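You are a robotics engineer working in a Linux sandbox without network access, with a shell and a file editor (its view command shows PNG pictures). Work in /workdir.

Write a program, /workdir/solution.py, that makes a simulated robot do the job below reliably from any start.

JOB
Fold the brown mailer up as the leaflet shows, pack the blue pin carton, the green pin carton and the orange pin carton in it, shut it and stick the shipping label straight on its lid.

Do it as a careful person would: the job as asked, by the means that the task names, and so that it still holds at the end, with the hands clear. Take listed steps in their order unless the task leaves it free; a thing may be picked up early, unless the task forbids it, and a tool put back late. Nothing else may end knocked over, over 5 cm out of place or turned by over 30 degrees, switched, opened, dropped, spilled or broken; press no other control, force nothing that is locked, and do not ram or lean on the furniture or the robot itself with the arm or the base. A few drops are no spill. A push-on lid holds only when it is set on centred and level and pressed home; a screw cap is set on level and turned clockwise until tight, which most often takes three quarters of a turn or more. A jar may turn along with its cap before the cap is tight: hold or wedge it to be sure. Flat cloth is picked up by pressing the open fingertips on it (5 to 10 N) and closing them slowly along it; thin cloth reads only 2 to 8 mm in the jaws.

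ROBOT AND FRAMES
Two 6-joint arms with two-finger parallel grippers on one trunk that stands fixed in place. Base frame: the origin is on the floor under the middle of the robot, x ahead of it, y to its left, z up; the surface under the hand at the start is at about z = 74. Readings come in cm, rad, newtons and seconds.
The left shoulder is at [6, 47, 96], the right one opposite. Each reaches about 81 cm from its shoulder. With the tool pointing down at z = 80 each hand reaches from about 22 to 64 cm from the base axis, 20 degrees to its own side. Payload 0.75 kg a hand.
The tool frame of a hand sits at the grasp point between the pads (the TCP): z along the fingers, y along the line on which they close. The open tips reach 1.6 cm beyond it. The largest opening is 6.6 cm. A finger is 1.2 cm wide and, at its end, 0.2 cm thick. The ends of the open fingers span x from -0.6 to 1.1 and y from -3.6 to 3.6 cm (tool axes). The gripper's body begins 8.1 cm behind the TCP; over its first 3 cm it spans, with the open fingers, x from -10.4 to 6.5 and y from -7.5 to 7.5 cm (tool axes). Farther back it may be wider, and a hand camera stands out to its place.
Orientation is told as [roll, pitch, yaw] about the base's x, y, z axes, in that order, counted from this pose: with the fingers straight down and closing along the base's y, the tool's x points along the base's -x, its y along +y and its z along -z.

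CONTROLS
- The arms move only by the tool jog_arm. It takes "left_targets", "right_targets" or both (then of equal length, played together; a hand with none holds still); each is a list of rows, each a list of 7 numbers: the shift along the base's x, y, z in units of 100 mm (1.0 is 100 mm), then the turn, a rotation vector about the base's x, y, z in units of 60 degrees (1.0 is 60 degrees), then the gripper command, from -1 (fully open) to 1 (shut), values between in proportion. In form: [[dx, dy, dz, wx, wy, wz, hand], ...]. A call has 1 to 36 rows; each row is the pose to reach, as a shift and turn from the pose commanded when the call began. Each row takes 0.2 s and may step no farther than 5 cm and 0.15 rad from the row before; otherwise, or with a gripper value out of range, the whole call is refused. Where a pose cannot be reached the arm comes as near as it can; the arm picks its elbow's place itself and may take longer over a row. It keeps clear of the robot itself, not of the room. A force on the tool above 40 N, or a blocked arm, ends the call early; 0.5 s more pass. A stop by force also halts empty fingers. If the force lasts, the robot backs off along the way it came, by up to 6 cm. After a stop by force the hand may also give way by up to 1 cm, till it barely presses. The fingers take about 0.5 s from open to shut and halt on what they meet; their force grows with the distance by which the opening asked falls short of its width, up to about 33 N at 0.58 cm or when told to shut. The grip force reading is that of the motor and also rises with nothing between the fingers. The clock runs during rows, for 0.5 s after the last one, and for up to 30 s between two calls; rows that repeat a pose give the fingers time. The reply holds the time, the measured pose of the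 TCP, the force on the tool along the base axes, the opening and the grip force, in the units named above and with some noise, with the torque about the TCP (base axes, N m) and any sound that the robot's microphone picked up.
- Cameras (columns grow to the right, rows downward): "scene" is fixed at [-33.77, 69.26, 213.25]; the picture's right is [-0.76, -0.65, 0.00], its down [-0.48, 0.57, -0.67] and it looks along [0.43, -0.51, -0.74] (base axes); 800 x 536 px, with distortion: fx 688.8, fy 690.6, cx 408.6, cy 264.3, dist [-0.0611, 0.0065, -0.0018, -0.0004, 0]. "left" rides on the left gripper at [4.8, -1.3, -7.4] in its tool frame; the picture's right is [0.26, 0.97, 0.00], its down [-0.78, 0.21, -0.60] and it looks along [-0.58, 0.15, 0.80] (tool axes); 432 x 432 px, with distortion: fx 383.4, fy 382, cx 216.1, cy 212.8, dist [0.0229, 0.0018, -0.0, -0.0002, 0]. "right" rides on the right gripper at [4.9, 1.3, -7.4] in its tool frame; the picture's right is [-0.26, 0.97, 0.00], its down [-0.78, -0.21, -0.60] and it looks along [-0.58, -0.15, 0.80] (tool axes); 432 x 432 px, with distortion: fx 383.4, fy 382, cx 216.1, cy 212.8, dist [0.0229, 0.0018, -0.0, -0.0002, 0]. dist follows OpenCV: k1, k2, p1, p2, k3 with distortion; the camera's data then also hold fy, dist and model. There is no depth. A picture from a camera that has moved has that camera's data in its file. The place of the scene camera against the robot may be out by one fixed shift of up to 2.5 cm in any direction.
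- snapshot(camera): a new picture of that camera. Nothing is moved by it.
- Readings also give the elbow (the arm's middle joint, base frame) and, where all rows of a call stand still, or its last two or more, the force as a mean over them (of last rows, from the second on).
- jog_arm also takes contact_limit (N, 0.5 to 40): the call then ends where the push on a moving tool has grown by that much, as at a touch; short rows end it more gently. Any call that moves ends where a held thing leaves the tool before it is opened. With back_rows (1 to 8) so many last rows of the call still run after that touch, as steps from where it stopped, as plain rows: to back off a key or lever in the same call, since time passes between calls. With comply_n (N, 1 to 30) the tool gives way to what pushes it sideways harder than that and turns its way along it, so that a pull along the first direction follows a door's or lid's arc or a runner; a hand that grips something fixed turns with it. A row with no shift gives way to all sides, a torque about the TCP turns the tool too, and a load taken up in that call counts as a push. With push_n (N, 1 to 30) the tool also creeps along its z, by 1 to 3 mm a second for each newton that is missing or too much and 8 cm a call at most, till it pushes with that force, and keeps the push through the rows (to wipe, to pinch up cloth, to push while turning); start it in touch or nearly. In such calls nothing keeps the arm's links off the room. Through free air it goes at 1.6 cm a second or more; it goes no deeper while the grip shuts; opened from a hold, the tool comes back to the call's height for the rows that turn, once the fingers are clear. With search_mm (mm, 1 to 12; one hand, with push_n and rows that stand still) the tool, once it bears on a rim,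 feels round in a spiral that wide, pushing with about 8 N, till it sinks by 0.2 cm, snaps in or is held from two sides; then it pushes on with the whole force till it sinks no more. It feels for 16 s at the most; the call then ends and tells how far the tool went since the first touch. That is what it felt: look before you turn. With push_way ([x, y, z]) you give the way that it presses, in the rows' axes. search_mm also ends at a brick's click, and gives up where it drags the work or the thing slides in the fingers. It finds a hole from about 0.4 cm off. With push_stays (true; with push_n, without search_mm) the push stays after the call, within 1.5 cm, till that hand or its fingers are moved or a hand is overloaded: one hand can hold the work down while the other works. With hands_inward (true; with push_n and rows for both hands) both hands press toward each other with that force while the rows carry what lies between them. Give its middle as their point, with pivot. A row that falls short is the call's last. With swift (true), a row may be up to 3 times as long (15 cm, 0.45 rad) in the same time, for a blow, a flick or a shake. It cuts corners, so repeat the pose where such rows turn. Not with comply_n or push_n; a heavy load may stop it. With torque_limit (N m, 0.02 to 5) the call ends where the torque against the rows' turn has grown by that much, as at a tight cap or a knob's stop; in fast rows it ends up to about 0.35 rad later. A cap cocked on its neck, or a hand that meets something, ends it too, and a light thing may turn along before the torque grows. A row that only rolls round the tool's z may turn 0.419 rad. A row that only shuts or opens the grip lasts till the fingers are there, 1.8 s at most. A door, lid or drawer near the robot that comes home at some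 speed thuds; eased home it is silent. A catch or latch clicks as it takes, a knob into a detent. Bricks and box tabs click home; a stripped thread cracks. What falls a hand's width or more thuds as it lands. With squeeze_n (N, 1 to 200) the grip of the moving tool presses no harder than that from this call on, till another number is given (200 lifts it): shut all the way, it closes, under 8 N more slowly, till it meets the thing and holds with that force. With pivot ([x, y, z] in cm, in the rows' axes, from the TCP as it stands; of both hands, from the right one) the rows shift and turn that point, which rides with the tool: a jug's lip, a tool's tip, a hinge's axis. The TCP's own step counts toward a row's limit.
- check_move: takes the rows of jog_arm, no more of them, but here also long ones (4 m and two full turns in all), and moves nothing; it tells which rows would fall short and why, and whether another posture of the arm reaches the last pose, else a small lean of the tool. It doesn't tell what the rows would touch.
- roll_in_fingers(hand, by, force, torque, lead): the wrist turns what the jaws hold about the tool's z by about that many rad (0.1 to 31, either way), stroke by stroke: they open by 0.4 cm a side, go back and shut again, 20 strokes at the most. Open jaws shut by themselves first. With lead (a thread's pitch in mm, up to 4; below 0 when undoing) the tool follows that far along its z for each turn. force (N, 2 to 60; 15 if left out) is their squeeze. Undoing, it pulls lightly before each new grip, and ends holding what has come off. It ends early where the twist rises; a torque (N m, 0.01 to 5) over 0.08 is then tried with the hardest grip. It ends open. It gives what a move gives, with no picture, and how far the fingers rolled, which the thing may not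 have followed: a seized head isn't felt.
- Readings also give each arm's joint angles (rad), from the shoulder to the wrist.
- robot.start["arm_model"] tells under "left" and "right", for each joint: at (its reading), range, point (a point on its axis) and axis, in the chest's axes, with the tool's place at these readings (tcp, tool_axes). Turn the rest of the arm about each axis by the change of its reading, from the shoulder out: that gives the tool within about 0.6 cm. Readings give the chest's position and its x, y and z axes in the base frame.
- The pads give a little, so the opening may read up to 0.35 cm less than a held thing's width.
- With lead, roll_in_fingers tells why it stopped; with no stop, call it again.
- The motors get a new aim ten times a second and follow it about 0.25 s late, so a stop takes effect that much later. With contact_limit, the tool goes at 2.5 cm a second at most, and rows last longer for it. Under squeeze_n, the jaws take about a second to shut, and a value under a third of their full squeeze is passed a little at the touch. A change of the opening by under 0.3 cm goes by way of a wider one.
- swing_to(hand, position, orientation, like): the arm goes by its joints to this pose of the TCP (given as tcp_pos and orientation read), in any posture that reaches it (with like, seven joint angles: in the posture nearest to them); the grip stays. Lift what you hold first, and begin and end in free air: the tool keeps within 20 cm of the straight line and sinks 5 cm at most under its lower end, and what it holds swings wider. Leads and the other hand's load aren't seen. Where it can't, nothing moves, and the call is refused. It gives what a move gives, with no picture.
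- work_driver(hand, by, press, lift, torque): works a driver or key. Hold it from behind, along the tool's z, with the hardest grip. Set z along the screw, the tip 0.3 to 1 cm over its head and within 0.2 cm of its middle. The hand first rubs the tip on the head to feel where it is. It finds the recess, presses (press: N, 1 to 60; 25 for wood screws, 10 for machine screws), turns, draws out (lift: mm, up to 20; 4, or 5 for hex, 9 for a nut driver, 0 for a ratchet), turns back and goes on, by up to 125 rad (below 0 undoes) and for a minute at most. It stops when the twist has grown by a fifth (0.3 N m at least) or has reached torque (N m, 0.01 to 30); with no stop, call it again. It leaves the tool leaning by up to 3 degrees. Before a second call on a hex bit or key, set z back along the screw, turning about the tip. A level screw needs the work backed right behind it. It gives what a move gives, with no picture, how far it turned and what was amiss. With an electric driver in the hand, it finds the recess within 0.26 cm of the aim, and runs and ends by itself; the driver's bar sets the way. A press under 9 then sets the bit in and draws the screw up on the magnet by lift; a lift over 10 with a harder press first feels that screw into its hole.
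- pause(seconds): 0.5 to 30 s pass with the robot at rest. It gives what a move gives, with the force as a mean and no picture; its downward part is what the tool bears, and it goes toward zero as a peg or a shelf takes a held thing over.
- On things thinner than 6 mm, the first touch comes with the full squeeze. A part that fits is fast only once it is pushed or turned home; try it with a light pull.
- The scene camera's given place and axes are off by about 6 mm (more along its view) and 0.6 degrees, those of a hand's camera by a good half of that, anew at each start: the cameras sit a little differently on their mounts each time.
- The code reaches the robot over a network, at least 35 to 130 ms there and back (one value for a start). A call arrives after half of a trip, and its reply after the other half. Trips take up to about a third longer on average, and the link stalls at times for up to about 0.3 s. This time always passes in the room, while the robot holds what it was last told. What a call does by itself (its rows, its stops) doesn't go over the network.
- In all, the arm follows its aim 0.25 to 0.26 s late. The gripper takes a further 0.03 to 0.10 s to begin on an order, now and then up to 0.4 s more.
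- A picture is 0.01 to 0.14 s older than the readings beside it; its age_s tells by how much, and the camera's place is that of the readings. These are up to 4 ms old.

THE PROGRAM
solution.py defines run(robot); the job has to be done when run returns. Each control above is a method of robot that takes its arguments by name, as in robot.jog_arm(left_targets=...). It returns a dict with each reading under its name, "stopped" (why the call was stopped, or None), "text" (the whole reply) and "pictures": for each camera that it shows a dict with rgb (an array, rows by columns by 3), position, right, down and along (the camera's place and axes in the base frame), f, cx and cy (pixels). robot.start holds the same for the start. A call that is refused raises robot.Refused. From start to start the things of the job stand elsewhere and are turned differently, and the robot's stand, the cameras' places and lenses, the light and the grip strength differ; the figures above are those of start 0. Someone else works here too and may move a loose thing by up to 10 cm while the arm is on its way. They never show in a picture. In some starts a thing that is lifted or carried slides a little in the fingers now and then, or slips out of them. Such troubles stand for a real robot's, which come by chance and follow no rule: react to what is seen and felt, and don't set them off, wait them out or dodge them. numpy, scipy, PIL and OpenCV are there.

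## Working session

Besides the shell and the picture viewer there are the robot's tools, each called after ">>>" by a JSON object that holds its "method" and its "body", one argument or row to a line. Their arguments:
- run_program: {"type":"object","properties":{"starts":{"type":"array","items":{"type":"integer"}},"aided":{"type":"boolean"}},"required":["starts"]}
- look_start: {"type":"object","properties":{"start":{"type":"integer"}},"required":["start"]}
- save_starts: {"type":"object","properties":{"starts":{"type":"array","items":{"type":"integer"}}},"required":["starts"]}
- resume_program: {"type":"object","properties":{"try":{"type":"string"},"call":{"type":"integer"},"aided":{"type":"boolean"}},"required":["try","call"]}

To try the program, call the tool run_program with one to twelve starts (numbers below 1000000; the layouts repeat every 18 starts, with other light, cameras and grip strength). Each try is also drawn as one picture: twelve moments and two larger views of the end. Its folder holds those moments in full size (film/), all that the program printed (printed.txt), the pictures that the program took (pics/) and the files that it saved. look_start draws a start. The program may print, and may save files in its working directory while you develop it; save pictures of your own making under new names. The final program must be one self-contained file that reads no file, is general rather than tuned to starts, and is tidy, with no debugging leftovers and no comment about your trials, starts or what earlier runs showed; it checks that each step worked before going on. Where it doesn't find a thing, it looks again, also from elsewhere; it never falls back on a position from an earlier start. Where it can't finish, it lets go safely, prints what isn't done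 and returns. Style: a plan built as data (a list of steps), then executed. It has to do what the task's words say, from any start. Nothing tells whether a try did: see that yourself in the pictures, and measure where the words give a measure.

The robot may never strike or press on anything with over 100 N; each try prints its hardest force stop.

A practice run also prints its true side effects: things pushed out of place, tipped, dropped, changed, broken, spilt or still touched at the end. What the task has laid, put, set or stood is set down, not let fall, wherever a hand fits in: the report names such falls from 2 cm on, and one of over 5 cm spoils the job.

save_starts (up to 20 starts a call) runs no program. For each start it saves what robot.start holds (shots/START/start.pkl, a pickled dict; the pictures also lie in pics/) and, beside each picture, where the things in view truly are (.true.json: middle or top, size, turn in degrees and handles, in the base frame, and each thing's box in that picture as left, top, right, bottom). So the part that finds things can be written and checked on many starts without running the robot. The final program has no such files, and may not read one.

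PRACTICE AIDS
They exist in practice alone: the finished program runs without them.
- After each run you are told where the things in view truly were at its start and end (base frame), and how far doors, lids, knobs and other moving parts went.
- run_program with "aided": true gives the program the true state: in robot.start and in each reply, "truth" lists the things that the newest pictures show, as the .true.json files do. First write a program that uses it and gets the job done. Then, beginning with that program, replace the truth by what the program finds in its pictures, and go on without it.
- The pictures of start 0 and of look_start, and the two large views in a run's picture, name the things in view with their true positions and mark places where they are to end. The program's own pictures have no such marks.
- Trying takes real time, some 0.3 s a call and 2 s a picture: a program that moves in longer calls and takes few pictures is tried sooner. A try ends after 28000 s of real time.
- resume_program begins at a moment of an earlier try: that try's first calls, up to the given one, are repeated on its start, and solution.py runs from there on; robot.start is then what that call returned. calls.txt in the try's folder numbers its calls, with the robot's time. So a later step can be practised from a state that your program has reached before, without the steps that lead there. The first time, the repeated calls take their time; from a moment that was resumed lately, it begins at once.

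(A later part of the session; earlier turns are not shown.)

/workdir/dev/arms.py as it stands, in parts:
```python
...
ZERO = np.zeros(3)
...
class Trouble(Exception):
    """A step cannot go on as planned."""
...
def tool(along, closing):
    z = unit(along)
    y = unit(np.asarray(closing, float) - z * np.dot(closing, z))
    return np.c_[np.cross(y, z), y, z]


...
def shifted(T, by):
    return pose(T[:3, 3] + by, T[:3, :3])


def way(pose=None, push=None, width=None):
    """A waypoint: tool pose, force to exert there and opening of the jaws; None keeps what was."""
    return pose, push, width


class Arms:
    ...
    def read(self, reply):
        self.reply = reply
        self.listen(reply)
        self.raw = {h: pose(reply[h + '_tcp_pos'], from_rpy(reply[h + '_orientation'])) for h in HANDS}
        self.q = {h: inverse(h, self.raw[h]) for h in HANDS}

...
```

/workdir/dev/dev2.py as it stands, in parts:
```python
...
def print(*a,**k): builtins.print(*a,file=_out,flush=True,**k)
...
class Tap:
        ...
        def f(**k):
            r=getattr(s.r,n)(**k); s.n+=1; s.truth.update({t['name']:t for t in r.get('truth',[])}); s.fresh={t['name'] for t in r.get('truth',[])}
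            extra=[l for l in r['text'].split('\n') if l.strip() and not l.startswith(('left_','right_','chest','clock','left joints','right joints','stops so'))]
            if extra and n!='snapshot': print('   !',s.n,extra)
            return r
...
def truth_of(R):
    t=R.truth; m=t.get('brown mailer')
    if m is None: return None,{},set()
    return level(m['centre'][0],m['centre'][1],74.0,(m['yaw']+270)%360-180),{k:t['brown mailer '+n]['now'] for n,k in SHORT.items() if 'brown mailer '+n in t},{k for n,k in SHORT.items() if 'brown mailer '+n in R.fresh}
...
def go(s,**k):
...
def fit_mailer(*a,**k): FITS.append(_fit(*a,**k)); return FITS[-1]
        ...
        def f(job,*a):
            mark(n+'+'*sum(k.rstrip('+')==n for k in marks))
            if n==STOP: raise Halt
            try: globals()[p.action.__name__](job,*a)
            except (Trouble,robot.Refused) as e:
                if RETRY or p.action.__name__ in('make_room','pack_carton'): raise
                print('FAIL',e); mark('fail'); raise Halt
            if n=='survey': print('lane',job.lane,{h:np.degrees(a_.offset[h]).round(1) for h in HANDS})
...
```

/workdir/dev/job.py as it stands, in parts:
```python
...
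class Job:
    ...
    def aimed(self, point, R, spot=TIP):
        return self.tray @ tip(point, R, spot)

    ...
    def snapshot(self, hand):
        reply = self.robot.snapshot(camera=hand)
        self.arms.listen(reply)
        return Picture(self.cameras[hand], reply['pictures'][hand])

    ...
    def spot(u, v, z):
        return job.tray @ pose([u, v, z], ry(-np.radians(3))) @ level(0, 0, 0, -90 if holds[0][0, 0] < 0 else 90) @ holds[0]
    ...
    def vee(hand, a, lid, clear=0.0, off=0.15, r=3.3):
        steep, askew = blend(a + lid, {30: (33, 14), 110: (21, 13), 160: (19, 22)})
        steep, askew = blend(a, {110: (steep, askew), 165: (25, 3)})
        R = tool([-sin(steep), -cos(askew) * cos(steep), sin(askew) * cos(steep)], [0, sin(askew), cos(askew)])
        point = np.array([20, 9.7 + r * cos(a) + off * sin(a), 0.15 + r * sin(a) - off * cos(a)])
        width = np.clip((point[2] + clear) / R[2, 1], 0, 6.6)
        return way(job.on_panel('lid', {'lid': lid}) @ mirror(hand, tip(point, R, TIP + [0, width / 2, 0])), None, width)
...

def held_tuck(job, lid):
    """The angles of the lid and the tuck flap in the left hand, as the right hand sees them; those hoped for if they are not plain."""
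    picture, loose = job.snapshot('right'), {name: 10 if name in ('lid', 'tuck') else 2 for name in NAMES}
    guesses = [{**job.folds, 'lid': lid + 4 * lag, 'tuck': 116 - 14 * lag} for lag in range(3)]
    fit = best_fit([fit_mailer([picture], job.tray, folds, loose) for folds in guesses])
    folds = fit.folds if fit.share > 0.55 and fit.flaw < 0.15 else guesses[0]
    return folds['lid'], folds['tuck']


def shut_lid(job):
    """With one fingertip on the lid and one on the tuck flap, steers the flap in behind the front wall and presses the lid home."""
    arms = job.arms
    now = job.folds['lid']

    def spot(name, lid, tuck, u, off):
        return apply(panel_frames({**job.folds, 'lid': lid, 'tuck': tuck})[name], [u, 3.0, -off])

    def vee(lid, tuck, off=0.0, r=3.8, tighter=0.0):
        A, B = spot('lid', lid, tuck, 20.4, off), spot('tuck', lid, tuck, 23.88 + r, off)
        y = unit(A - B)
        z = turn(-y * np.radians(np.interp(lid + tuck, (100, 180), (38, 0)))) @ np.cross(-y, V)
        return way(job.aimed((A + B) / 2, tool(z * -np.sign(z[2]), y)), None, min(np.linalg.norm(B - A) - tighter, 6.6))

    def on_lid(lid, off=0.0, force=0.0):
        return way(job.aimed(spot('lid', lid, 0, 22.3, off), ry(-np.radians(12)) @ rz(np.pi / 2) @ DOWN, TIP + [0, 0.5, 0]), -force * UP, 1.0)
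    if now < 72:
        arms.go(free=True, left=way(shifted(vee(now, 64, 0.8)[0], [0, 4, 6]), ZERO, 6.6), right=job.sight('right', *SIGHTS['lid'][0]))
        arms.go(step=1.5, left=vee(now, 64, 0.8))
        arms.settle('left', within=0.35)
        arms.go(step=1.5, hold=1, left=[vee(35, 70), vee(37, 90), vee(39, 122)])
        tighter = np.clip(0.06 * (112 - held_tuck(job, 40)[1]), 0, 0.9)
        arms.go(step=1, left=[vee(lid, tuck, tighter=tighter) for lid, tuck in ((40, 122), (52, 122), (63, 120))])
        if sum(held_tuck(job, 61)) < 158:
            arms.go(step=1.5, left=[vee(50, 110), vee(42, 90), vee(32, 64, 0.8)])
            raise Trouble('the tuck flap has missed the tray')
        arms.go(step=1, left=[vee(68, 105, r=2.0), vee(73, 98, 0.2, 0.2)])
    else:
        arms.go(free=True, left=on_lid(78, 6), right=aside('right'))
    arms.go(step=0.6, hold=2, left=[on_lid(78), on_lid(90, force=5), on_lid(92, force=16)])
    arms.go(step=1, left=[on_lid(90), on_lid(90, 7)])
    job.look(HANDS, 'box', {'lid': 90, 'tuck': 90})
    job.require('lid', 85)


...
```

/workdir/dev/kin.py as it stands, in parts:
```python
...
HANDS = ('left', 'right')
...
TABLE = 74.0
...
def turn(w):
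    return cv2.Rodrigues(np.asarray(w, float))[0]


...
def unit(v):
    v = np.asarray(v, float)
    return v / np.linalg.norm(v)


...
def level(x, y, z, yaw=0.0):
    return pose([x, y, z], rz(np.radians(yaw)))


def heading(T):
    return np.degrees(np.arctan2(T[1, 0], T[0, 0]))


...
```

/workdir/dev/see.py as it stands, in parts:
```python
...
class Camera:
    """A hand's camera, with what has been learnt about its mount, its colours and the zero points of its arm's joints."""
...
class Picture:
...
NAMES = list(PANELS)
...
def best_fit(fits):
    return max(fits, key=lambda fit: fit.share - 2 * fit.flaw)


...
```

>>> {"method": "run_program", "body": {
  "starts": [95],
  "aided": true
}}

```text
start 95: the program crashed; ended at 554 s after 316 calls; force stops 0; side effects: none; picture: runs/110_start95/film.png
truly, at the start (base frame, cm): brown mailer middle [30.0, -4.6, 74.1], turned -74.0 degrees; blue pin carton middle [40.6, 30.5, 74.8], turned -8.0 degrees; brown mailer inside top [30.4, -4.5, 74.3], turned -74.0 degrees; green pin carton middle [33.8, 37.0, 74.8], turned 3.0 degrees; orange pin carton middle [42.5, 49.4, 74.8], turned -54.0 degrees; shipping label middle [45.7, -34.4, 81.5], turned -85.0 degrees; brown mailer back wall middle [39.0, -2.1, 74.1], turned to -0.0 degrees (shut 90.0, open 0.0); brown mailer right back ear middle [42.3, -14.7, 74.1], turned to 0.0 degrees (shut 90.0, open 0.0); brown mailer right outer wall middle [33.9, -18.6, 74.1], turned to -0.0 degrees (shut 90.0, open 0.0); brown mailer front wall middle [21.1, -7.1, 74.1], turned to -0.0 degrees (shut 90.0, open 0.0); brown mailer lid middle [47.8, 0.4, 74.1], turned to -0.0 degrees (shut 90.0, open 0.0); brown mailer right wall top middle [35.0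, -22.4, 74.1], turned to 0.0 degrees (shut 90.0, open 0.0); brown mailer right front ear middle [24.7, -19.6, 74.1], turned to -0.0 degrees (shut 90.0, open 0.0); brown mailer left back ear middle [35.3, 10.4, 74.1], turned to 0.0 degrees (shut 90.0, open 0.0); brown mailer right lid wing middle [51.0, -11.6, 74.1], turned to 0.0 degrees (shut 90.0, open 0.0); brown mailer left outer wall middle [26.1, 9.4, 74.1], turned to -0.0 degrees (shut 90.0, open 0.0)
truly, at the end (base frame, cm): shipping label middle [45.7, -34.4, 81.5], turned -85.0 degrees; brown mailer left wall top middle [40.6, 12.3, 81.5], turned to 80.5 degrees (shut 90.0, open 0.0); brown mailer right wall top middle [39.5, -8.7, 81.5], turned to 81.0 degrees (shut 90.0, open 0.0); brown mailer left front ear middle [37.0, 12.5, 77.9], turned to 89.5 degrees (shut 90.0, open 0.0); brown mailer left lid wing middle [40.7, 11.1, 78.5], turned to 97.4 degrees (shut 90.0, open 0.0); brown mailer right front ear middle [35.9, -8.5, 77.9], turned to 89.5 degrees (shut 90.0, open 0.0); brown mailer right lid wing middle [39.7, -7.6, 78.5], turned to 96.8 degrees (shut 90.0, open 0.0); brown mailer left inner wall middle [40.5, 11.9, 78.0], turned to 98.9 degrees (shut 90.0, open 0.0); brown mailer right inner wall middle [39.5, -8.3, 78.0], turned to 98.3 degrees (shut 90.0, open 0.0); brown mailer left outer wall middle [40.6, 12.6, 77.8], turned to 89.7 degrees (shut 90.0, open 0.0); brown mailer right outer wall middle [39.4, -9.0, 77.8], turned to 89.7 degrees (shut 90.0, open 0.0); brown mailer lid middle [40.0, 1.8, 81.2], turned to 91.4 degrees (shut 90.0, open 0.0); brown mailer front wall middle [33.9, 2.1, 77.8], turned to 83.1 degrees (shut 90.0, open 0.0); brown mailer tuck flap middle [34.6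, 2.1, 77.7], turned to 88.1 degrees (shut 90.0, open 0.0); brown mailer back wall middle [45.6, 1.5, 77.8], turned to 91.0 degrees (shut 90.0, open 0.0); label feeder middle [48.3, -34.2, 77.7], turned -85.0 degrees
truly, parts that move: brown mailer back wall turns from 90 (shut) to 0 (open) degrees: -0 at the start, -0 to 156.7 on the way, 91 at the end; brown mailer right back ear turns from 90 (shut) to 0 (open) degrees: 0 at the start, -57.2 to 157.2 on the way, 89.5 at the end; brown mailer right outer wall turns from 90 (shut) to 0 (open) degrees: -0 at the start, -1 to 90.4 on the way, 89.7 at the end; brown mailer front wall turns from 90 (shut) to 0 (open) degrees: -0 at the start, -0.7 to 102.2 on the way, 83.1 at the end; brown mailer lid turns from 90 (shut) to 0 (open) degrees: -0 at the start, -13.1 to 91.4 on the way, 91.4 at the end; brown mailer right wall top turns from 90 (shut) to 0 (open) degrees: 0 at the start, -3.6 to 94.9 on the way, 81 at the end; brown mailer right front ear turns from 90 (shut) to 0 (open) degrees: -0 at the start, -0 to 156.5 on the way, 89.5 at the end; brown mailer left back ear turns from 90 (shut) to 0 (open) degrees: 0 at the start, -57.2 to 164.5 on the way, 89.5 at the end
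Traceback (most recent call last):
  File "solution.py", line 1856, in run
    raise RuntimeError("practice build, not the program")
RuntimeError: practice build, not the program
```

```bash
cd /workdir; cp dev/solution_v9.py solution.py; d=$(ls -dt runs/*95 | head -1); echo $d; sed -n '/== fold_wings/,$p' $d/out.txt | cut -c1-260 | head -70
```

```text
runs/110_start95
== fold_wings call 292 t 502.4
 .[293] fold_wings:779 l: e[0. 0. 0.] F[-2. -0.  0.] w0.28 r: e[ 0.  -0.2  0. ] F[-5. -1.  0.] w0.42 | [39.7  1.8] y-2 t0 front~84 back~90 tuck~57 Lo=90 Lt=81 Li=98 Lfe~90 Lbe=90 Lw=33 Ro=90 Rt=81 Ri=98 Rfe~90 Rbe=90 Rw=33
 .[294] fold_wings:780 l: e[ 0.2  0.4 -0.4] F[4. 0. 0.] w2.66 r: e[ 0.3 -0.5 -0.3] F[ 4.  1. -3.] w2.42 | [39.7  1.8] y-2 t0 front~84 back~90 lid=-2 tuck=56 Lo~90 Lt=81 Li=99 Lfe~90 Lbe=90 Lw=135 Ro~90 Rt=81 Ri=98 Rfe~90 Rbe=90 Rw=135
 .[295] fold_wings:781 l: e[ 0.2  0.3 -0.3] F[ 2.  0. -3.] w1.15 r: e[ 0.2 -0.3 -0.4] F[4. 2. 0.] w1.26 | [39.6  1.8] y-2 t0 front~84 back~90 tuck=56 Lo~90 Lt=81 Li=99 Lfe~90 Lbe=90 Lw=165 Ro~90 Rt=81 Ri=98 Rfe~90 Rbe=90 Rw=161
 .[296] fold_wings:782 l: e[-0.   0.1 -0.3] F[ 2.  1. -1.] w0.63 r: e[ 0.1 -0.3 -0.3] F[-0. -0. -1.] w0.59 | [39.6  1.8] y-2 t0 front~84 back~90 lid=2 tuck=56 Lo~90 Lt=81 Li=99 Lfe~90 Lbe=90 Lw=172 Ro~90 Rt=81 Ri=98 Rfe~90 Rbe=90 Rw=172
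 .[298] fold_wings:785 l: e[ 0.1  0.  -0. ] F[-4.  2.  0.] w3.53 r: e[ 0.  -0.1 -0. ] F[-4. -2.  1.] w3.53 | [39.6  1.8] y-2 t0 front~84 back~90 tuck=56 Lo~90 Lt=81 Li=99 Lfe~90 Lbe=90 Lw=114 Ro~90 Rt=81 Ri=98 Rfe~90 Rbe=90 Rw=110
 .[299] fold_wings:789 l: e[0.3 0.2 0.1] F[ 3. -0.  1.] w3.53 r: e[ 0.3 -0.3  0.1] F[ 5.  3. -0.] w3.71 | [39.6  1.8] y-2 t0 front~84 back~90 tuck~56 Lo=90 Lt=80 Li=99 Lfe~90 Lbe=90 Lw=112 Ro=90 Rt=81 Ri=98 Rfe~90 Rbe=90 Rw=108
 .[300] fold_wings:790 l: e[ 0.  -0.  -0.2] F[-0. -1. -2.] w1.5 r: e[ 0.  -0.2 -0.3] F[-1. -1. -3.] w1.57 | [39.5  1.8] y-2 t0 front~84 back~90 tuck~56 Lo=90 Lt=80 Li=99 Lfe~90 Lbe=90 Lw=98 Ro=90 Rt=81 Ri=98 Rfe~90 Rbe=90 Rw=97
LOOK 25 [303] lr ok=True flaw=0.078 m=456 sh=0.89 e[-0.4   0.22] y0.2 Lfe=90-10 Lt=80-6 Rfe=90-11 Rt=81-7
== shut_lid call 303 t 525.6
 .[304] shut_lid:822 l: e[-0.   0.1 -0.1] F[-4.  2.  1.] w6.58 r: e[-0.  -0.  -0.1] F[-0.  1. -0.] w6.61 | [39.5  1.8] y-2 t0 front~84 back~90 lid=22 tuck=56 Lo~90 Lt=80 Li=99 Lfe~90 Lbe~90 Lw=98 Ro=90 Rt=81 Ri=98 Rfe=90 Rbe~90 Rw=97
 .[305] shut_lid:823 l: e[ 0.1 -0.1  0.2] F[-4.  3.  0.] w6.58 | [39.5  1.8] y-2 t0 front=84 back=91 lid=22 tuck=58 Lo=90 Lt=80 Li=99 Lfe~90 Lbe=90 Lw=98 Ro~90 Rt~81 Ri~98 Rfe~90 Rbe~90 Rw=97
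 .[306] shut_lid:825 l: e[-0.9 -0.6  0.2] F[-5.  4.  4.] w3.88 | [39.5  1.8] y-2 t0 front=84 back=91 lid=47 tuck=110 Lo=90 Lt=80 Li=99 Lfe=90 Lbe~90 Lw=98 Ro~90 Rt~81 Ri~98 Rfe~90 Rbe~90 Rw=97
TUCK 40 seen 48/108 true (47.4, 110.4) 48/108:0.90,0.123 48/108:0.88,0.123 48/80:0.80,0.154
 .[308] shut_lid:827 l: e[-0.3 -0.3  0.1] F[-0.  1.  3.] w3.92 | [40.   1.8] y-3 t0 front=83 back=91 lid=66 tuck=108 Lo=90 Lt=80 Li=99 Lfe=90 Lbe~90 Lw=98 Ro~90 Rt~81 Ri~98 Rfe~90 Rbe~90 Rw=97
TUCK 61 seen 66/103 true (66.6, 106.9) 66/115:0.88,0.124 66/103:0.90,0.123 67/87:0.84,0.126
   ! 310 ['stopped in row 1 (left hand): the held thing left the tool; the commanded pose is now the measured one']
 .[311] shut_lid:831 l: e[-0.1 -0.3  0.4] F[-1.  2.  2.] w3.88 | [40.   1.8] y-3 t0 front=83 back=91 lid=72 tuck=100 Lo=90 Lt=80 Li=99 Lfe=90 Lbe~90 Lw=98 Ro~90 Rt~81 Ri~98 Rfe~90 Rbe~90 Rw=97
 .[312] shut_lid:834 l: e[-0.4 -0.1  0.4] F[-2.  4. 26.] w0.98 | [40.   1.8] y-3 t0 front=83 back=91 lid=91 tuck=88 Lo=90 Lt=80 Li=99 Lfe=90 Lbe=90 Lw=97 Ro~90 Rt~81 Ri~98 Rfe~90 Rbe~90 Rw~97
 .[313] shut_lid:835 l: e[-0.4 -0.2 -0.3] F[ 1.  0. -2.] w1.01 | [40.   1.8] y-3 t0 front=83 back=91 lid=91 tuck=88 Lo=90 Lt=80 Li=99 Lfe=90 Lbe=90 Lw=97 Ro~90 Rt~81 Ri~98 Rfe~90 Rbe~90 Rw~97
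LOOK 26 [316] lr ok=True flaw=0.006 m=376 sh=0.85 e[-0.44  0.26] y0.2 Lfe=90-10 Lt=80-7 Rfe=90-11 Rt=81-8
== bring_label call 316 t 553.4
```

```bash
cd /workdir/dev; sed -n '/^class Camera/,/^def /p' see.py | head -95; sed -n '/^def fit_mailer/,/^def search/p' see.py; cat ../runs/109_start95/pics/375_right.json | cut -c1-700; cat vlib.py | head -30; sed -n '/def settle/,/def /p' arms.py; sed -n '/def go/,/def /p' arms.py
```

```text
class Camera:
    """A hand's camera, with what has been learnt about its mount, its colours and the zero points of its arm's joints."""

    def __init__(self, hand, start):
        self.hand, self.lens = hand, start['pictures'][hand]
        self.mount = inv(pose(start[hand + '_tcp_pos'], from_rpy(start[hand + '_orientation']))) @ self.told(self.lens)
        self.error, self.gain, self.open_view = np.zeros(12), np.ones(3, np.float32), 1.0

    @staticmethod
    def told(data):
        return pose(data['position'], Rot.from_matrix(np.c_[data['right'], data['down'], data['along']]).as_matrix())

    def balance(self, pictures):
        """Takes out the colour cast, going by the table top as the least red of the large surfaces, and learns where the fingers hide the view."""
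        pixels = np.concatenate([cv2.blur(p.rgb, (3, 3))[::4, ::4].reshape(-1, 3) for p in pictures]).astype(np.float32)
        pixels = pixels[pixels[:, 1] > 0.45 * np.percentile(pixels[:, 1], 70)]
        hues = np.log(pixels[:, ::2] + 1) - np.log(pixels[:, 1:2] + 1)
        table = hues[:, 0] < np.percentile(hues[:, 0], 25)
        for _ in range(3):
            table = (np.abs(hues - np.median(hues[table], 0)) < 0.1).all(1)
        self.gain = (np.array([101, 142, 143]) / np.median(pixels[table], 0)).astype(np.float32)
        bright = np.mean([cv2.blur(p.rgb[..., 1], (3, 3)) * self.gain[1] > 75 for p in pictures], 0) > 0.3
        self.open_view = cv2.erode(bright.astype(np.float32), np.ones((5, 5)))


class Picture:
    def __init__(self, camera, data):
        self.camera, self.rgb, self.play = camera, data['rgb'], np.zeros(6)
        self.q = inverse(camera.hand, camera.told(data) @ inv(camera.mount))
        self.place()

    def place(self):
        camera = self.camera
        self.tool = forward(camera.hand, self.q + camera.error[:6] + self.play)
        self.pose = self.tool @ camera.mount @ pose(camera.error[6:9], turn(camera.error[9:]))

    @cached_property
    def kinds(self):
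        """Per pixel, from 0 to 1, how much it looks like each kind of surface; shade is its log brightness."""
        smooth = cv2.GaussianBlur(self.rgb.astype(np.float32), (0, 0), 0.8) * self.camera.gain
        red, green, blue = np.moveaxis(np.log(smooth + 6), -1, 0)
        warm, cool, lit = red - green, blue - green, ramp(np.maximum(red, np.maximum(green, blue)), 3.8, 4.15)
        kinds = {'orange': ramp(warm, 0.32, 0.45) * lit,
                 'blue': ramp(cool, 0.16, 0.3) * lit,
                 'green': ramp(cool, -0.1, -0.2) * ramp(warm, -0.12, -0.28) * lit,
                 'card': ramp(warm - cool, 0.06, 0.28) * ramp(warm, 0.45, 0.32) * ramp(warm, -0.12, 0) * lit,
                 'table': ramp(warm, -0.1, -0.24) * ramp(np.abs(cool), 0.2, 0.1) * ramp(green, 3.6, 4.0),
                 'white': ramp(np.hypot(warm, cool), 0.22, 0.12) * ramp(green, 4.6, 5.0)}
        kinds['lit'] = np.maximum(ramp(green, 4.4, 4.7), np.minimum(sum(kinds.values()), 1))
        return {'shade': green, 'seen': np.ones_like(green) * self.camera.open_view, **{k: v * self.camera.open_view for k, v in kinds.items()}}

    @cached_property
    def card_layers(self):
        """Card, plainly something else (the dark arms are neither), and shade."""
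        return np.dstack([self.kinds['card'], np.maximum(self.kinds['lit'] - self.kinds['card'], 0), self.kinds['shade']])

    def project(self, points):
        lens, local = self.camera.lens, apply(inv(self.pose), points)
        x, y = np.moveaxis(np.clip(local[..., :2] / np.maximum(local[..., 2:], 1e-3), -2, 2), -1, 0)
        k1, k2, p1, p2, k3 = lens['dist']
        r = x * x + y * y
        d = 1 + r * (k1 + r * (k2 + r * k3))
        return np.stack([lens['f'] * (x * d + 2 * p1 * x * y + p2 * (r + 2 * x * x)) + lens['cx'],
                         lens['fy'] * (y * d + p1 * (r + 2 * y * y) + 2 * p2 * x * y) + lens['cy']], -1)

    def normals(self, points, along, outward):
        """The outward normals, in the picture, of edges that run through the points."""
        pixels = self.project(points)
        tangent = self.project(points + 0.1 * along) - pixels
        normals = np.c_[tangent[:, 1], -tangent[:, 0]] / np.linalg.norm(tangent, axis=1)[:, None]
        return normals * np.sign((normals * (self.project(points + 0.1 * outward) - pixels)).sum(1))[:, None]

    def slope(self, points, normals):
        """How many pixels each point's image moves along its normal for each cm that the point moves."""
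        local = apply(inv(self.pose), points)
        inward = -(normals * local[:, :2]).sum(1) / local[:, 2]
        return self.camera.lens['f'] / local[:, 2:] * np.c_[normals, inward] @ self.pose[:3, :3].T

    def twists(self):
        """The motions of the camera for each of its errors, as rows of spin and of speed at the origin."""
        J = jacobian(self.camera.hand, self.q + self.camera.error[:6])
        axes, eye = self.pose[:3, :3].T, self.pose[:3, 3]
        return np.r_[np.c_[J[3:].T, 100 * J[:3].T + np.cross(self.tool[:3, 3], J[3:].T)], np.c_[0 * axes, axes], np.c_[axes, np.cross(eye, axes)]]


def outline_samples(spacing=0.6):
def fit_mailer(pictures, tray, folds, loose, reaches=(24, 16, 10, 6, 4, 3), leeway=2.0, calibrate=False):
    """Fits the mailer's pose and creases to the pictures; loose gives the doubt in each crease (degrees).

    With calibrate, the errors of the arms and cameras are fitted along with it."""
    angles = np.radians([folds.get(name, 0.0) for name in NAMES])
    doubt = np.r_[leeway, leeway, 0.08, 0.004, 0.004, leeway / 20, np.radians([loose.get(name, 1.0) if name != 'base' else 1e-3 for name in NAMES])]
    size = len(doubt)
    doubt = np.r_[doubt, np.tile(CAMERA_DOUBT if calibrate else np.full(12, 1e-6), 2), np.tile(PLAY_DOUBT, len(pictures))]
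    cameras = {p.camera.hand: p.camera for p in pictures}
    state, start = np.zeros(len(doubt)), tray
    errors = {hand: slice(size + 12 * i, size + 12 * i + 12) for i, hand in enumerate(HANDS)}
    plays = [slice(size + 24 + 6 * i, size + 30 + 6 * i) for i in range(len(pictures))]
    for hand, camera in cameras.items():
        state[errors[hand]] = camera.error * calibrate
    for reach in (*reaches, None):
        tray = pose(start[:3, 3] + state[:3], turn(state[3:6]) @ start[:3, :3])
        folds = dict(zip(NAMES, np.degrees(angles + state[6:size])))
        for hand, camera in cameras.items():
            camera.error = state[errors[hand]].copy() if calibrate else camera.error
        for picture, play in zip(pictures, plays):
            picture.play = state[play].copy()
            picture.place()
        frames = tray @ np.array(list(panel_frames(folds).values()))
        if reach is None:
            spread = dict(zip(('x', 'y', 'z', 'roll', 'pitch', 'yaw', *NAMES), np.sqrt(np.diag(np.linalg.inv(H))) * np.r_[1, 1, 1, np.full(len(state) - 3, 57.3)]))
            wrong, right = np.sum([mismatch(p, frames) for p in pictures], 0)
            return Fit(tray, folds, spread, matched, matched / max(open_to_view, 1), wrong / (right + 1))
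        spins = np.r_[np.zeros((3, 3)), np.eye(3), [F[:3, :3] @ np.r_[p[2], 0] for F, p in zip(frames, PANELS.values())]]
        pivots = np.r_[[tray[:3, 3]] * 6, [apply(F, [*p[1], CARD / 2]) for F, p in zip(frames, PANELS.values())]]
        twists = np.c_[spins, np.cross(pivots, spins) + np.eye(size, 3)]
        blocks, matched, open_to_view = [], 0, 0
        for picture, play in zip(pictures, plays):
            terms = edge_terms(picture, frames, reach, reach < 12)
            if terms is None:
                continue
            points, owners, normals, misfit, weight, clear = terms
            slope = picture.slope(points, normals)
            wrench = np.c_[np.cross(points, slope), slope]
            J = np.zeros((len(points), len(state)))
            J[:, :size] = wrench @ twists.T * np.c_[np.ones((len(points), 6)), CARRIES[owners]]
            J[:, errors[picture.camera.hand]] = -wrench @ picture.twists().T
            J[:, play] = J[:, errors[picture.camera.hand]][:, :6]
            blocks.append((J, misfit, weight))
            matched, open_to_view = matched + (clear & (weight > 0.5) & (np.abs(misfit) < 2.5)).sum(), open_to_view + clear.sum()
        J, misfit, weight = map(np.concatenate, zip(*blocks)) if blocks else (np.zeros((1, len(state))), np.zeros(1), np.zeros(1))
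        change, scale = np.zeros(len(state)), max(reach / 4, 1.2)
        for widen in (2.5, 1.5, 1, 1):
            w = weight / (1 + ((misfit - J @ change) / (widen * scale)) ** 2) ** 2 / (2.5 * scale) ** 2
            H = J.T @ (J * w[:, None]) + np.diag(doubt ** -2.0)
            change = np.linalg.solve(H, J.T @ (w * misfit) - state / doubt ** 2)
        state += change


def best_fit(fits):
    return max(fits, key=lambda fit: fit.share - 2 * fit.flaw)


CAMERA_DOUBT = np.r_[np.radians([1.5, 0.9, 0.9, 3.0, 1.5, 3.0]), [0.2] * 3, [0.005] * 3]
PLAY_DOUBT = np.radians([0.15, 0.15, 0.15, 0.3, 0.3, 0.3])


def mosaic(pictures, corner, shape, pitch, height, layer):
    """The pictures' layers laid out on a level plane, rows along x and columns along y: one array for each picture."""
    x, y = np.meshgrid(corner[0] + pitch * np.arange(shape[0]), corner[1] + pitch * np.arange(shape[1]), indexing='ij')
    return [sample(layer(p), p.project(np.dstack([x, y, np.full(shape, height)]))) for p in pictures]


def search_mailer(pictures, folds, middle, span, yaws):
{"position": [25.97, -23.49, 97.9], "right": [-0.8176, 0.5724, -0.0622], "down": [0.2397, 0.4365, 0.8672], "along": [0.5235, 0.6942, -0.4941], "f": 383.4, "cx": 216.1, "cy": 212.8, "fy": 382.0, "dist": [0.0229, 0.0018, -0.0, -0.0002, 0], "model": "radial", "age_s": 0.047}
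import pickle,glob,time,sys
from PIL import Image

exec(''.join(open('/workdir/dev/'+f).read() for f in ['kin.py','arms.py','model.py','see.py']))
np.set_printoptions(precision=2,suppress=True,linewidth=220)
def overlay(p,fit,reach=4):
    im=np.clip(p.rgb*p.camera.gain,0,255).astype(np.uint8).copy(); fr=fit.tray@np.array(list(panel_frames(fit.folds).values())); t=edge_terms(p,fr,reach,True)
    if t is not None:
        for P,m,w in zip(p.project(t[0]),t[3],t[4]): cv2.circle(im,tuple(int(round(v)) for v in P),1,(0,255,0) if w>0.55 and abs(m)<2.5 else (0,128,255) if w>0.25 and abs(m)<2.5 else (255,0,0),-1)
    return im
def sheet(ims,cols=4,scale=0.8,out='/workdir/pics/a.png'):
    ims=[cv2.resize(i,None,fx=scale,fy=scale,interpolation=cv2.INTER_AREA) for i in ims]; ims+=[ims[0]*0]*(-len(ims)%cols)
    Image.fromarray(np.vstack([np.hstack(ims[i:i+cols]) for i in range(0,len(ims),cols)])).save(out)
def yaw_of(T): return np.degrees(np.arctan2(T[1,0],T[0,0]))
def load_survey(d):
    log=pickle.load(open(d+'/log.pkl','rb')); st=log[0][2]; cams={h:Camera(h,st) for h in HANDS}
    pics=[Picture(cams[h],st['pictures'][h]) for h in HANDS]+[Picture(cams[k['camera']],r['pictures'][k['camera']]) for n,k,r in log if n=='snapshot' and k['camera']!='scene'][:16]
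    for h in HANDS: cams[h].balance([p for p in pics if p.camera.hand==h])
    B=search_mailer(pics,{},(31,-2),20,range(-42,43,4))
    f=fit_mailer(pics,B,{},{n:0.1 for n in NAMES},(48,40,32,24,16,10,6,4,3,3),leeway=4,calibrate=True)
    T={}
    for n,k,r in log: T.update({t['name']:t for t in r.get('truth',[]) if t['name'] not in T})
    return pics,f,T,log
    def settle(self, *hands, within=0.25):
        """Corrects what is left between aim and reading while the hands hang free."""
        off = [h for h in hands if gap(self.at(h), self.aim[h])[0] > within]
        for h in off:
            self.bias[h] = self.bias[h] + 0.75 * (inverse(h, self.aim[h]) - self.offset[h] - self.q[h])
        if off:
            self.go(**{h: self.aim[h] for h in off})
    def go(self, step=3.5, angle=0.12, hold=0, free=False, **paths):
        """Plays the hands' waypoints together, at most step cm and angle rad a row; free moves go swiftly by the joints."""
        if free:
            step, angle = 6.0, 0.24
            self.bias.update({h: np.zeros(6) for h in paths})
        paths = {h: [way(w) if isinstance(w, np.ndarray) else w for w in (p if isinstance(p, list) else [p])] for h, p in paths.items()}
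        now = {h: (self.aim[h], self.push[h], self.width[h]) for h in HANDS}
        rows = {h: [] for h in HANDS}
        for i in range(max(map(len, paths.values()))):
            goal = {h: tuple(a if b is None else np.asarray(b, float) for a, b in zip(now[h], (paths.get(h, [])[i:] or [way()])[0])) for h in HANDS}
            track = {h: self.track(h, now[h][0], goal[h][0], free) for h in HANDS}
            pace = [np.max([gap(track[h](t), track[h](t + 0.25)) for t in (0, 0.25, 0.5, 0.75)], 0) * 4 / [step, angle] for h in HANDS]
            count = int(max(np.max(pace), *(np.linalg.norm(goal[h][1] - now[h][1]) / 6 for h in HANDS)) - 1e-6) + 1
            for h in HANDS:
                (_, f0, w0), (_, f1, w1) = now[h], goal[h]
                rows[h] += [(track[h](t), f0 + t * (f1 - f0), w0 + t * (w1 - w0)) for t in np.arange(1, count + 1) / count]
            now = goal
        commands = [self.commands(h, rows[h] + rows[h][-1:] * hold, h in paths) for h in HANDS]
        for h in HANDS:
            self.aim[h], self.push[h], self.width[h] = now[h]
        self.play([dict(zip(HANDS, row)) for row in zip(*commands)], free)
        if free:
            self.realign(self.unsure & set(paths))

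    def realign(self, hands):
```

```bash
cd /workdir/dev; cp job.py job_v9.py; python3 - <<'E'
s=open('job.py').read()
a=s.index('def held_tuck'); b=s.index('def shut_lid')
s=s[:a]+'''def held_tuck(job, lid):
    """The angles of the lid and the tuck flap in the left hand, as the right hand sees them; None if they are not plain."""
    picture, loose = job.snapshot('right'), {name: 10 if name in ('lid', 'tuck') else 2 for name in NAMES}
    guesses = [(lid, 118), (lid + 5, 103), (min(lid + 10, 62), 88), (54, 74)]
    fit = best_fit([fit_mailer([picture], job.tray, {**job.folds, 'lid': a, 'tuck': b}, loose) for a, b in guesses])
    return (fit.folds['lid'], fit.folds['tuck']) if fit.share > 0.55 and fit.flaw < 0.19 else None


'''+s[b:]
a=s.index('    def vee(lid, tuck, off=0.0, r=3.8, tighter'); b=s.index('    def on_lid(')
s=s[:a]+'''    def vee(lid, tuck, off=0.0, r=3.8, by=ZERO):
        A, B = spot('lid', lid, tuck, 20.4, off), spot('tuck', lid, tuck, 23.88 + r, off)
        y = unit(A - B)
        z = turn(-y * np.radians(np.interp(lid + tuck, (100, 180), (38, 0)))) @ np.cross(-y, V)
        return way(job.aimed((A + B) / 2 + by, tool(z * -np.sign(z[2]), y)), None, min(np.linalg.norm(B - A), 6.6))

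    def bend_tuck(lid, tuck):
        """Moves the hand on till the flap is seen bent far enough to pass the front wall; gives the shift that this took."""
        by = ZERO
        for _ in range(4):
            arms.go(step=1, hold=1, left=vee(lid, tuck, by=by))
            seen = held_tuck(job, lid + 3)
            if seen is None or seen[1] > 112:
                break
            lack = spot('tuck', lid, tuck, 27.7, 0) - spot('tuck', *seen, 27.7, 0)
            by = by + lack * min(0.55, 1.2 / np.linalg.norm(lack))
        return by

'''+s[b:]
a=s.index("        arms.go(step=1.5, hold=1, left=[vee(35, 70)"); b=s.index("    else:\n        arms.go(free=True, left=on_lid(78, 6)")
s=s[:a]+'''        arms.go(step=1.5, left=[vee(35, 70), vee(37, 90)])
        by = bend_tuck(39, 122)
        arms.go(step=1, left=[vee(52, 122, by=by), vee(63, 120, by=0.7 * by)])
        seen = held_tuck(job, 61)
        if sum(seen) < 160 if seen else job.attempt == 0:
            arms.go(step=1.5, left=[vee(50, 110), vee(42, 90), vee(32, 64, 0.8)])
            raise Trouble('the tuck flap is not seen to have entered the tray')
        arms.go(step=1, left=[vee(68, 105, r=2.0, by=0.3 * by), vee(73, 98, 0.2, 0.2)])
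'''+s[b:]
open('job.py','w').write(s)
E
cat > extra_t3.py <<'E'

_tc=held_tuck
def held_tuck(job,lid):
    FITS.clear(); c=_tc(job,lid); B,f,fresh=truth_of(job.robot)
    print('TUCK',lid,'seen',c and np.round(c),'true',(f.get('lid'),f.get('tuck')),' '.join('%.0f/%.0f:%.2f,%.3f'%(x.folds['lid'],x.folds['tuck'],x.share,x.flaw) for x in FITS)); return c
_h2=held_tuck; _sl=shut_lid; DX=[-0.7,-0.7,0.9,0,0,0]
def held_tuck(job,lid):
    c=_h2(job,lid); return (0,0) if lid>50 and job.attempt<3 else c
def shut_lid(job):
    job.tray=shifted(job.tray,[DX[job.attempt],0,0]); _sl(job)
E
cat > o9.py <<'E'
exec(open('/workdir/dev/vlib.py').read())
import json
C,LOOKS,_=pickle.load(open('../runs/110_start95/looks.pkl','rb'))
cams={}
for h in HANDS:
    c=Camera.__new__(Camera); c.__dict__.update(C[h]); c.open_view=c.open_view.astype(np.float32); cams[h]=c
def pic(n):
    d=json.load(open(f'../runs/109_start95/pics/{n}.json')); d['rgb']=np.array(Image.open(f'../runs/109_start95/pics/{n}.png').convert('RGB')); return Picture(cams[n.split('_')[1]],d)
L=LOOKS[25]; tray,folds=L['fit'][0],L['fit'][1]
loose={n:10 if n in('lid','tuck') else 2 for n in NAMES}
def show(n,fits): print(n,' '.join('%.0f/%.0f:%.2f,%.3f x%.1f'%(x.folds['lid'],x.folds['tuck'],x.share,x.flaw,x.tray[0,3]) for x in fits))
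for pair,seq in ((('370_left','371_right'),(('375_right',42),('378_right',61))),(('383_left','384_right'),(('390_right',42),('392_right',61)))):
    fits=[fit_mailer([pic(n) for n in pair],shifted(tray,[dx,0,0]),{**folds,'lid':l,'tuck':t},loose) for dx,l,t in((0,22,56),(1,30,64),(2,30,64))]; show(pair,fits); f=best_fit(fits); T=level(*f.tray[:2,3],TABLE,heading(f.tray))
    for n,lid in seq:
        show(n,[fit_mailer([pic(n)],T,{**f.folds,'lid':a,'tuck':b},loose) for a,b in [(lid,118),(lid+5,103),(min(lid+10,62),88),(54,74)]])
E
python3 o9.py; python3 mk2.py retry % bring_label @ 110:shut_lid + extra_t3.py
```

```text
('370_left', '371_right') 20/57:0.88,0.075 x39.2 20/57:0.88,0.075 x39.2 20/57:0.88,0.075 x39.2
375_right 44/117:0.84,0.129 x39.5 44/103:0.92,0.116 x39.5 44/92:0.85,0.124 x39.5 45/75:0.82,0.145 x39.5
378_right 65/120:0.86,0.124 x40.2 66/91:0.92,0.115 x40.2 66/87:0.85,0.115 x40.2 60/82:0.76,0.124 x40.2
('383_left', '384_right') 34/62:0.92,0.096 x40.1 35/63:0.92,0.096 x40.2 35/63:0.92,0.096 x40.2
390_right 47/119:0.65,0.189 x41.0 47/96:0.70,0.167 x41.0 57/80:0.88,0.131 x41.1 57/78:0.87,0.131 x41.1
392_right 75/117:0.59,0.194 x41.4 75/105:0.59,0.193 x41.5 75/82:0.75,0.157 x41.5 63/75:0.59,0.183 x41.4
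try 110_start95 call 301 t 525.6
```

>>> {"method": "resume_program", "body": {
  "try": "110_start95",
  "call": 301,
  "aided": true
}}

```text
start 95: the program crashed; ended at 599 s after 61 calls; force stops 0; side effects: none; picture: runs/111_start95/film.png
truly, at the start (base frame, cm): brown mailer middle [30.0, -4.6, 74.1], turned -74.0 degrees; blue pin carton middle [40.6, 30.5, 74.8], turned -8.0 degrees; brown mailer inside top [30.4, -4.5, 74.3], turned -74.0 degrees; green pin carton middle [33.8, 37.0, 74.8], turned 3.0 degrees; orange pin carton middle [42.5, 49.4, 74.8], turned -54.0 degrees; shipping label middle [45.7, -34.4, 81.5], turned -85.0 degrees; brown mailer back wall middle [39.0, -2.1, 74.1], turned to -0.0 degrees (shut 90.0, open 0.0); brown mailer right back ear middle [42.3, -14.7, 74.1], turned to 0.0 degrees (shut 90.0, open 0.0); brown mailer right outer wall middle [33.9, -18.6, 74.1], turned to -0.0 degrees (shut 90.0, open 0.0); brown mailer front wall middle [21.1, -7.1, 74.1], turned to -0.0 degrees (shut 90.0, open 0.0); brown mailer lid middle [47.8, 0.4, 74.1], turned to -0.0 degrees (shut 90.0, open 0.0); brown mailer right wall top middle [35.0, -22.4, 74.1], turned to 0.0 degrees (shut 90.0, open 0.0); brown mailer right front ear middle [24.7, -19.6, 74.1], turned to -0.0 degrees (shut 90.0, open 0.0); brown mailer left back ear middle [35.3, 10.4, 74.1], turned to 0.0 degrees (shut 90.0, open 0.0); brown mailer right lid wing middle [51.0, -11.6, 74.1], turned to 0.0 degrees (shut 90.0, open 0.0); brown mailer left outer wall middle [26.1, 9.4, 74.1], turned to -0.0 degrees (shut 90.0, open 0.0)
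truly, at the end (base frame, cm): brown mailer middle [47.5, -1.0, 74.1], turned -121.0 degrees; blue pin carton middle [46.4, -0.3, 76.7], turned -122.0 degrees; orange pin carton middle [46.3, -0.5, 78.3], turned -121.0 degrees; shipping label middle [45.7, -34.4, 81.5], turned -85.0 degrees; brown mailer right lid wing middle [43.7, -9.7, 84.3], turned to 96.7 degrees (shut 90.0, open 0.0); brown mailer right wall top middle [42.1, -10.0, 81.5], turned to 80.8 degrees (shut 90.0, open 0.0); brown mailer right outer wall middle [41.9, -10.3, 77.8], turned to 89.6 degrees (shut 90.0, open 0.0); brown mailer right front ear middle [39.0, -8.1, 77.9], turned to 89.5 degrees (shut 90.0, open 0.0); brown mailer right inner wall middle [42.3, -9.7, 78.0], turned to 98.5 degrees (shut 90.0, open 0.0); brown mailer right back ear middle [45.1, -11.9, 77.9], turned to 89.5 degrees (shut 90.0, open 0.0); label feeder middle [48.3, -34.2, 77.7], turned -85.0 degrees; brown mailer tuck flap middle [45.0, 0.5, 89.8], turned to 66.7 degrees (shut 90.0, open 0.0); brown mailer left front ear middle [50.0, 9.8, 77.9], turned to 89.5 degrees (shut 90.0, open 0.0); brown mailer front wall middle [42.3, 2.1, 77.7], turned to 82.9 degrees (shut 90.0, open 0.0); brown mailer left wall top middle [53.0, 8.0, 81.5], turned to 80.2 degrees (shut 90.0, open 0.0); brown mailer left lid wing middle [53.5, 6.3, 84.3], turned to 97.3 degrees (shut 90.0, open 0.0)
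truly, parts that move: brown mailer back wall turns from 90 (shut) to 0 (open) degrees: -0 at the start, -0 to 156.7 on the way, 82.9 at the end; brown mailer right back ear turns from 90 (shut) to 0 (open) degrees: 0 at the start, -57.2 to 157.2 on the way, 89.5 at the end; brown mailer right outer wall turns from 90 (shut) to 0 (open) degrees: -0 at the start, -1 to 90.4 on the way, 89.6 at the end; brown mailer front wall turns from 90 (shut) to 0 (open) degrees: -0 at the start, -0.7 to 102.2 on the way, 82.9 at the end; brown mailer lid turns from 90 (shut) to 0 (open) degrees: -0 at the start, -13.1 to 75.3 on the way, 41.6 at the end; brown mailer right wall top turns from 90 (shut) to 0 (open) degrees: 0 at the start, -3.6 to 94.9 on the way, 80.8 at the end; brown mailer right front ear turns from 90 (shut) to 0 (open) degrees: -0 at the start, -0 to 156.5 on the way, 89.5 at the end; brown mailer left back ear turns from 90 (shut) to 0 (open) degrees: 0 at the start, -57.2 to 164.5 on the way, 89.5 at the end
Traceback (most recent call last):
  File "solution.py", line 1873, in run
    raise RuntimeError("practice build, not the program")
RuntimeError: practice build, not the program
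```

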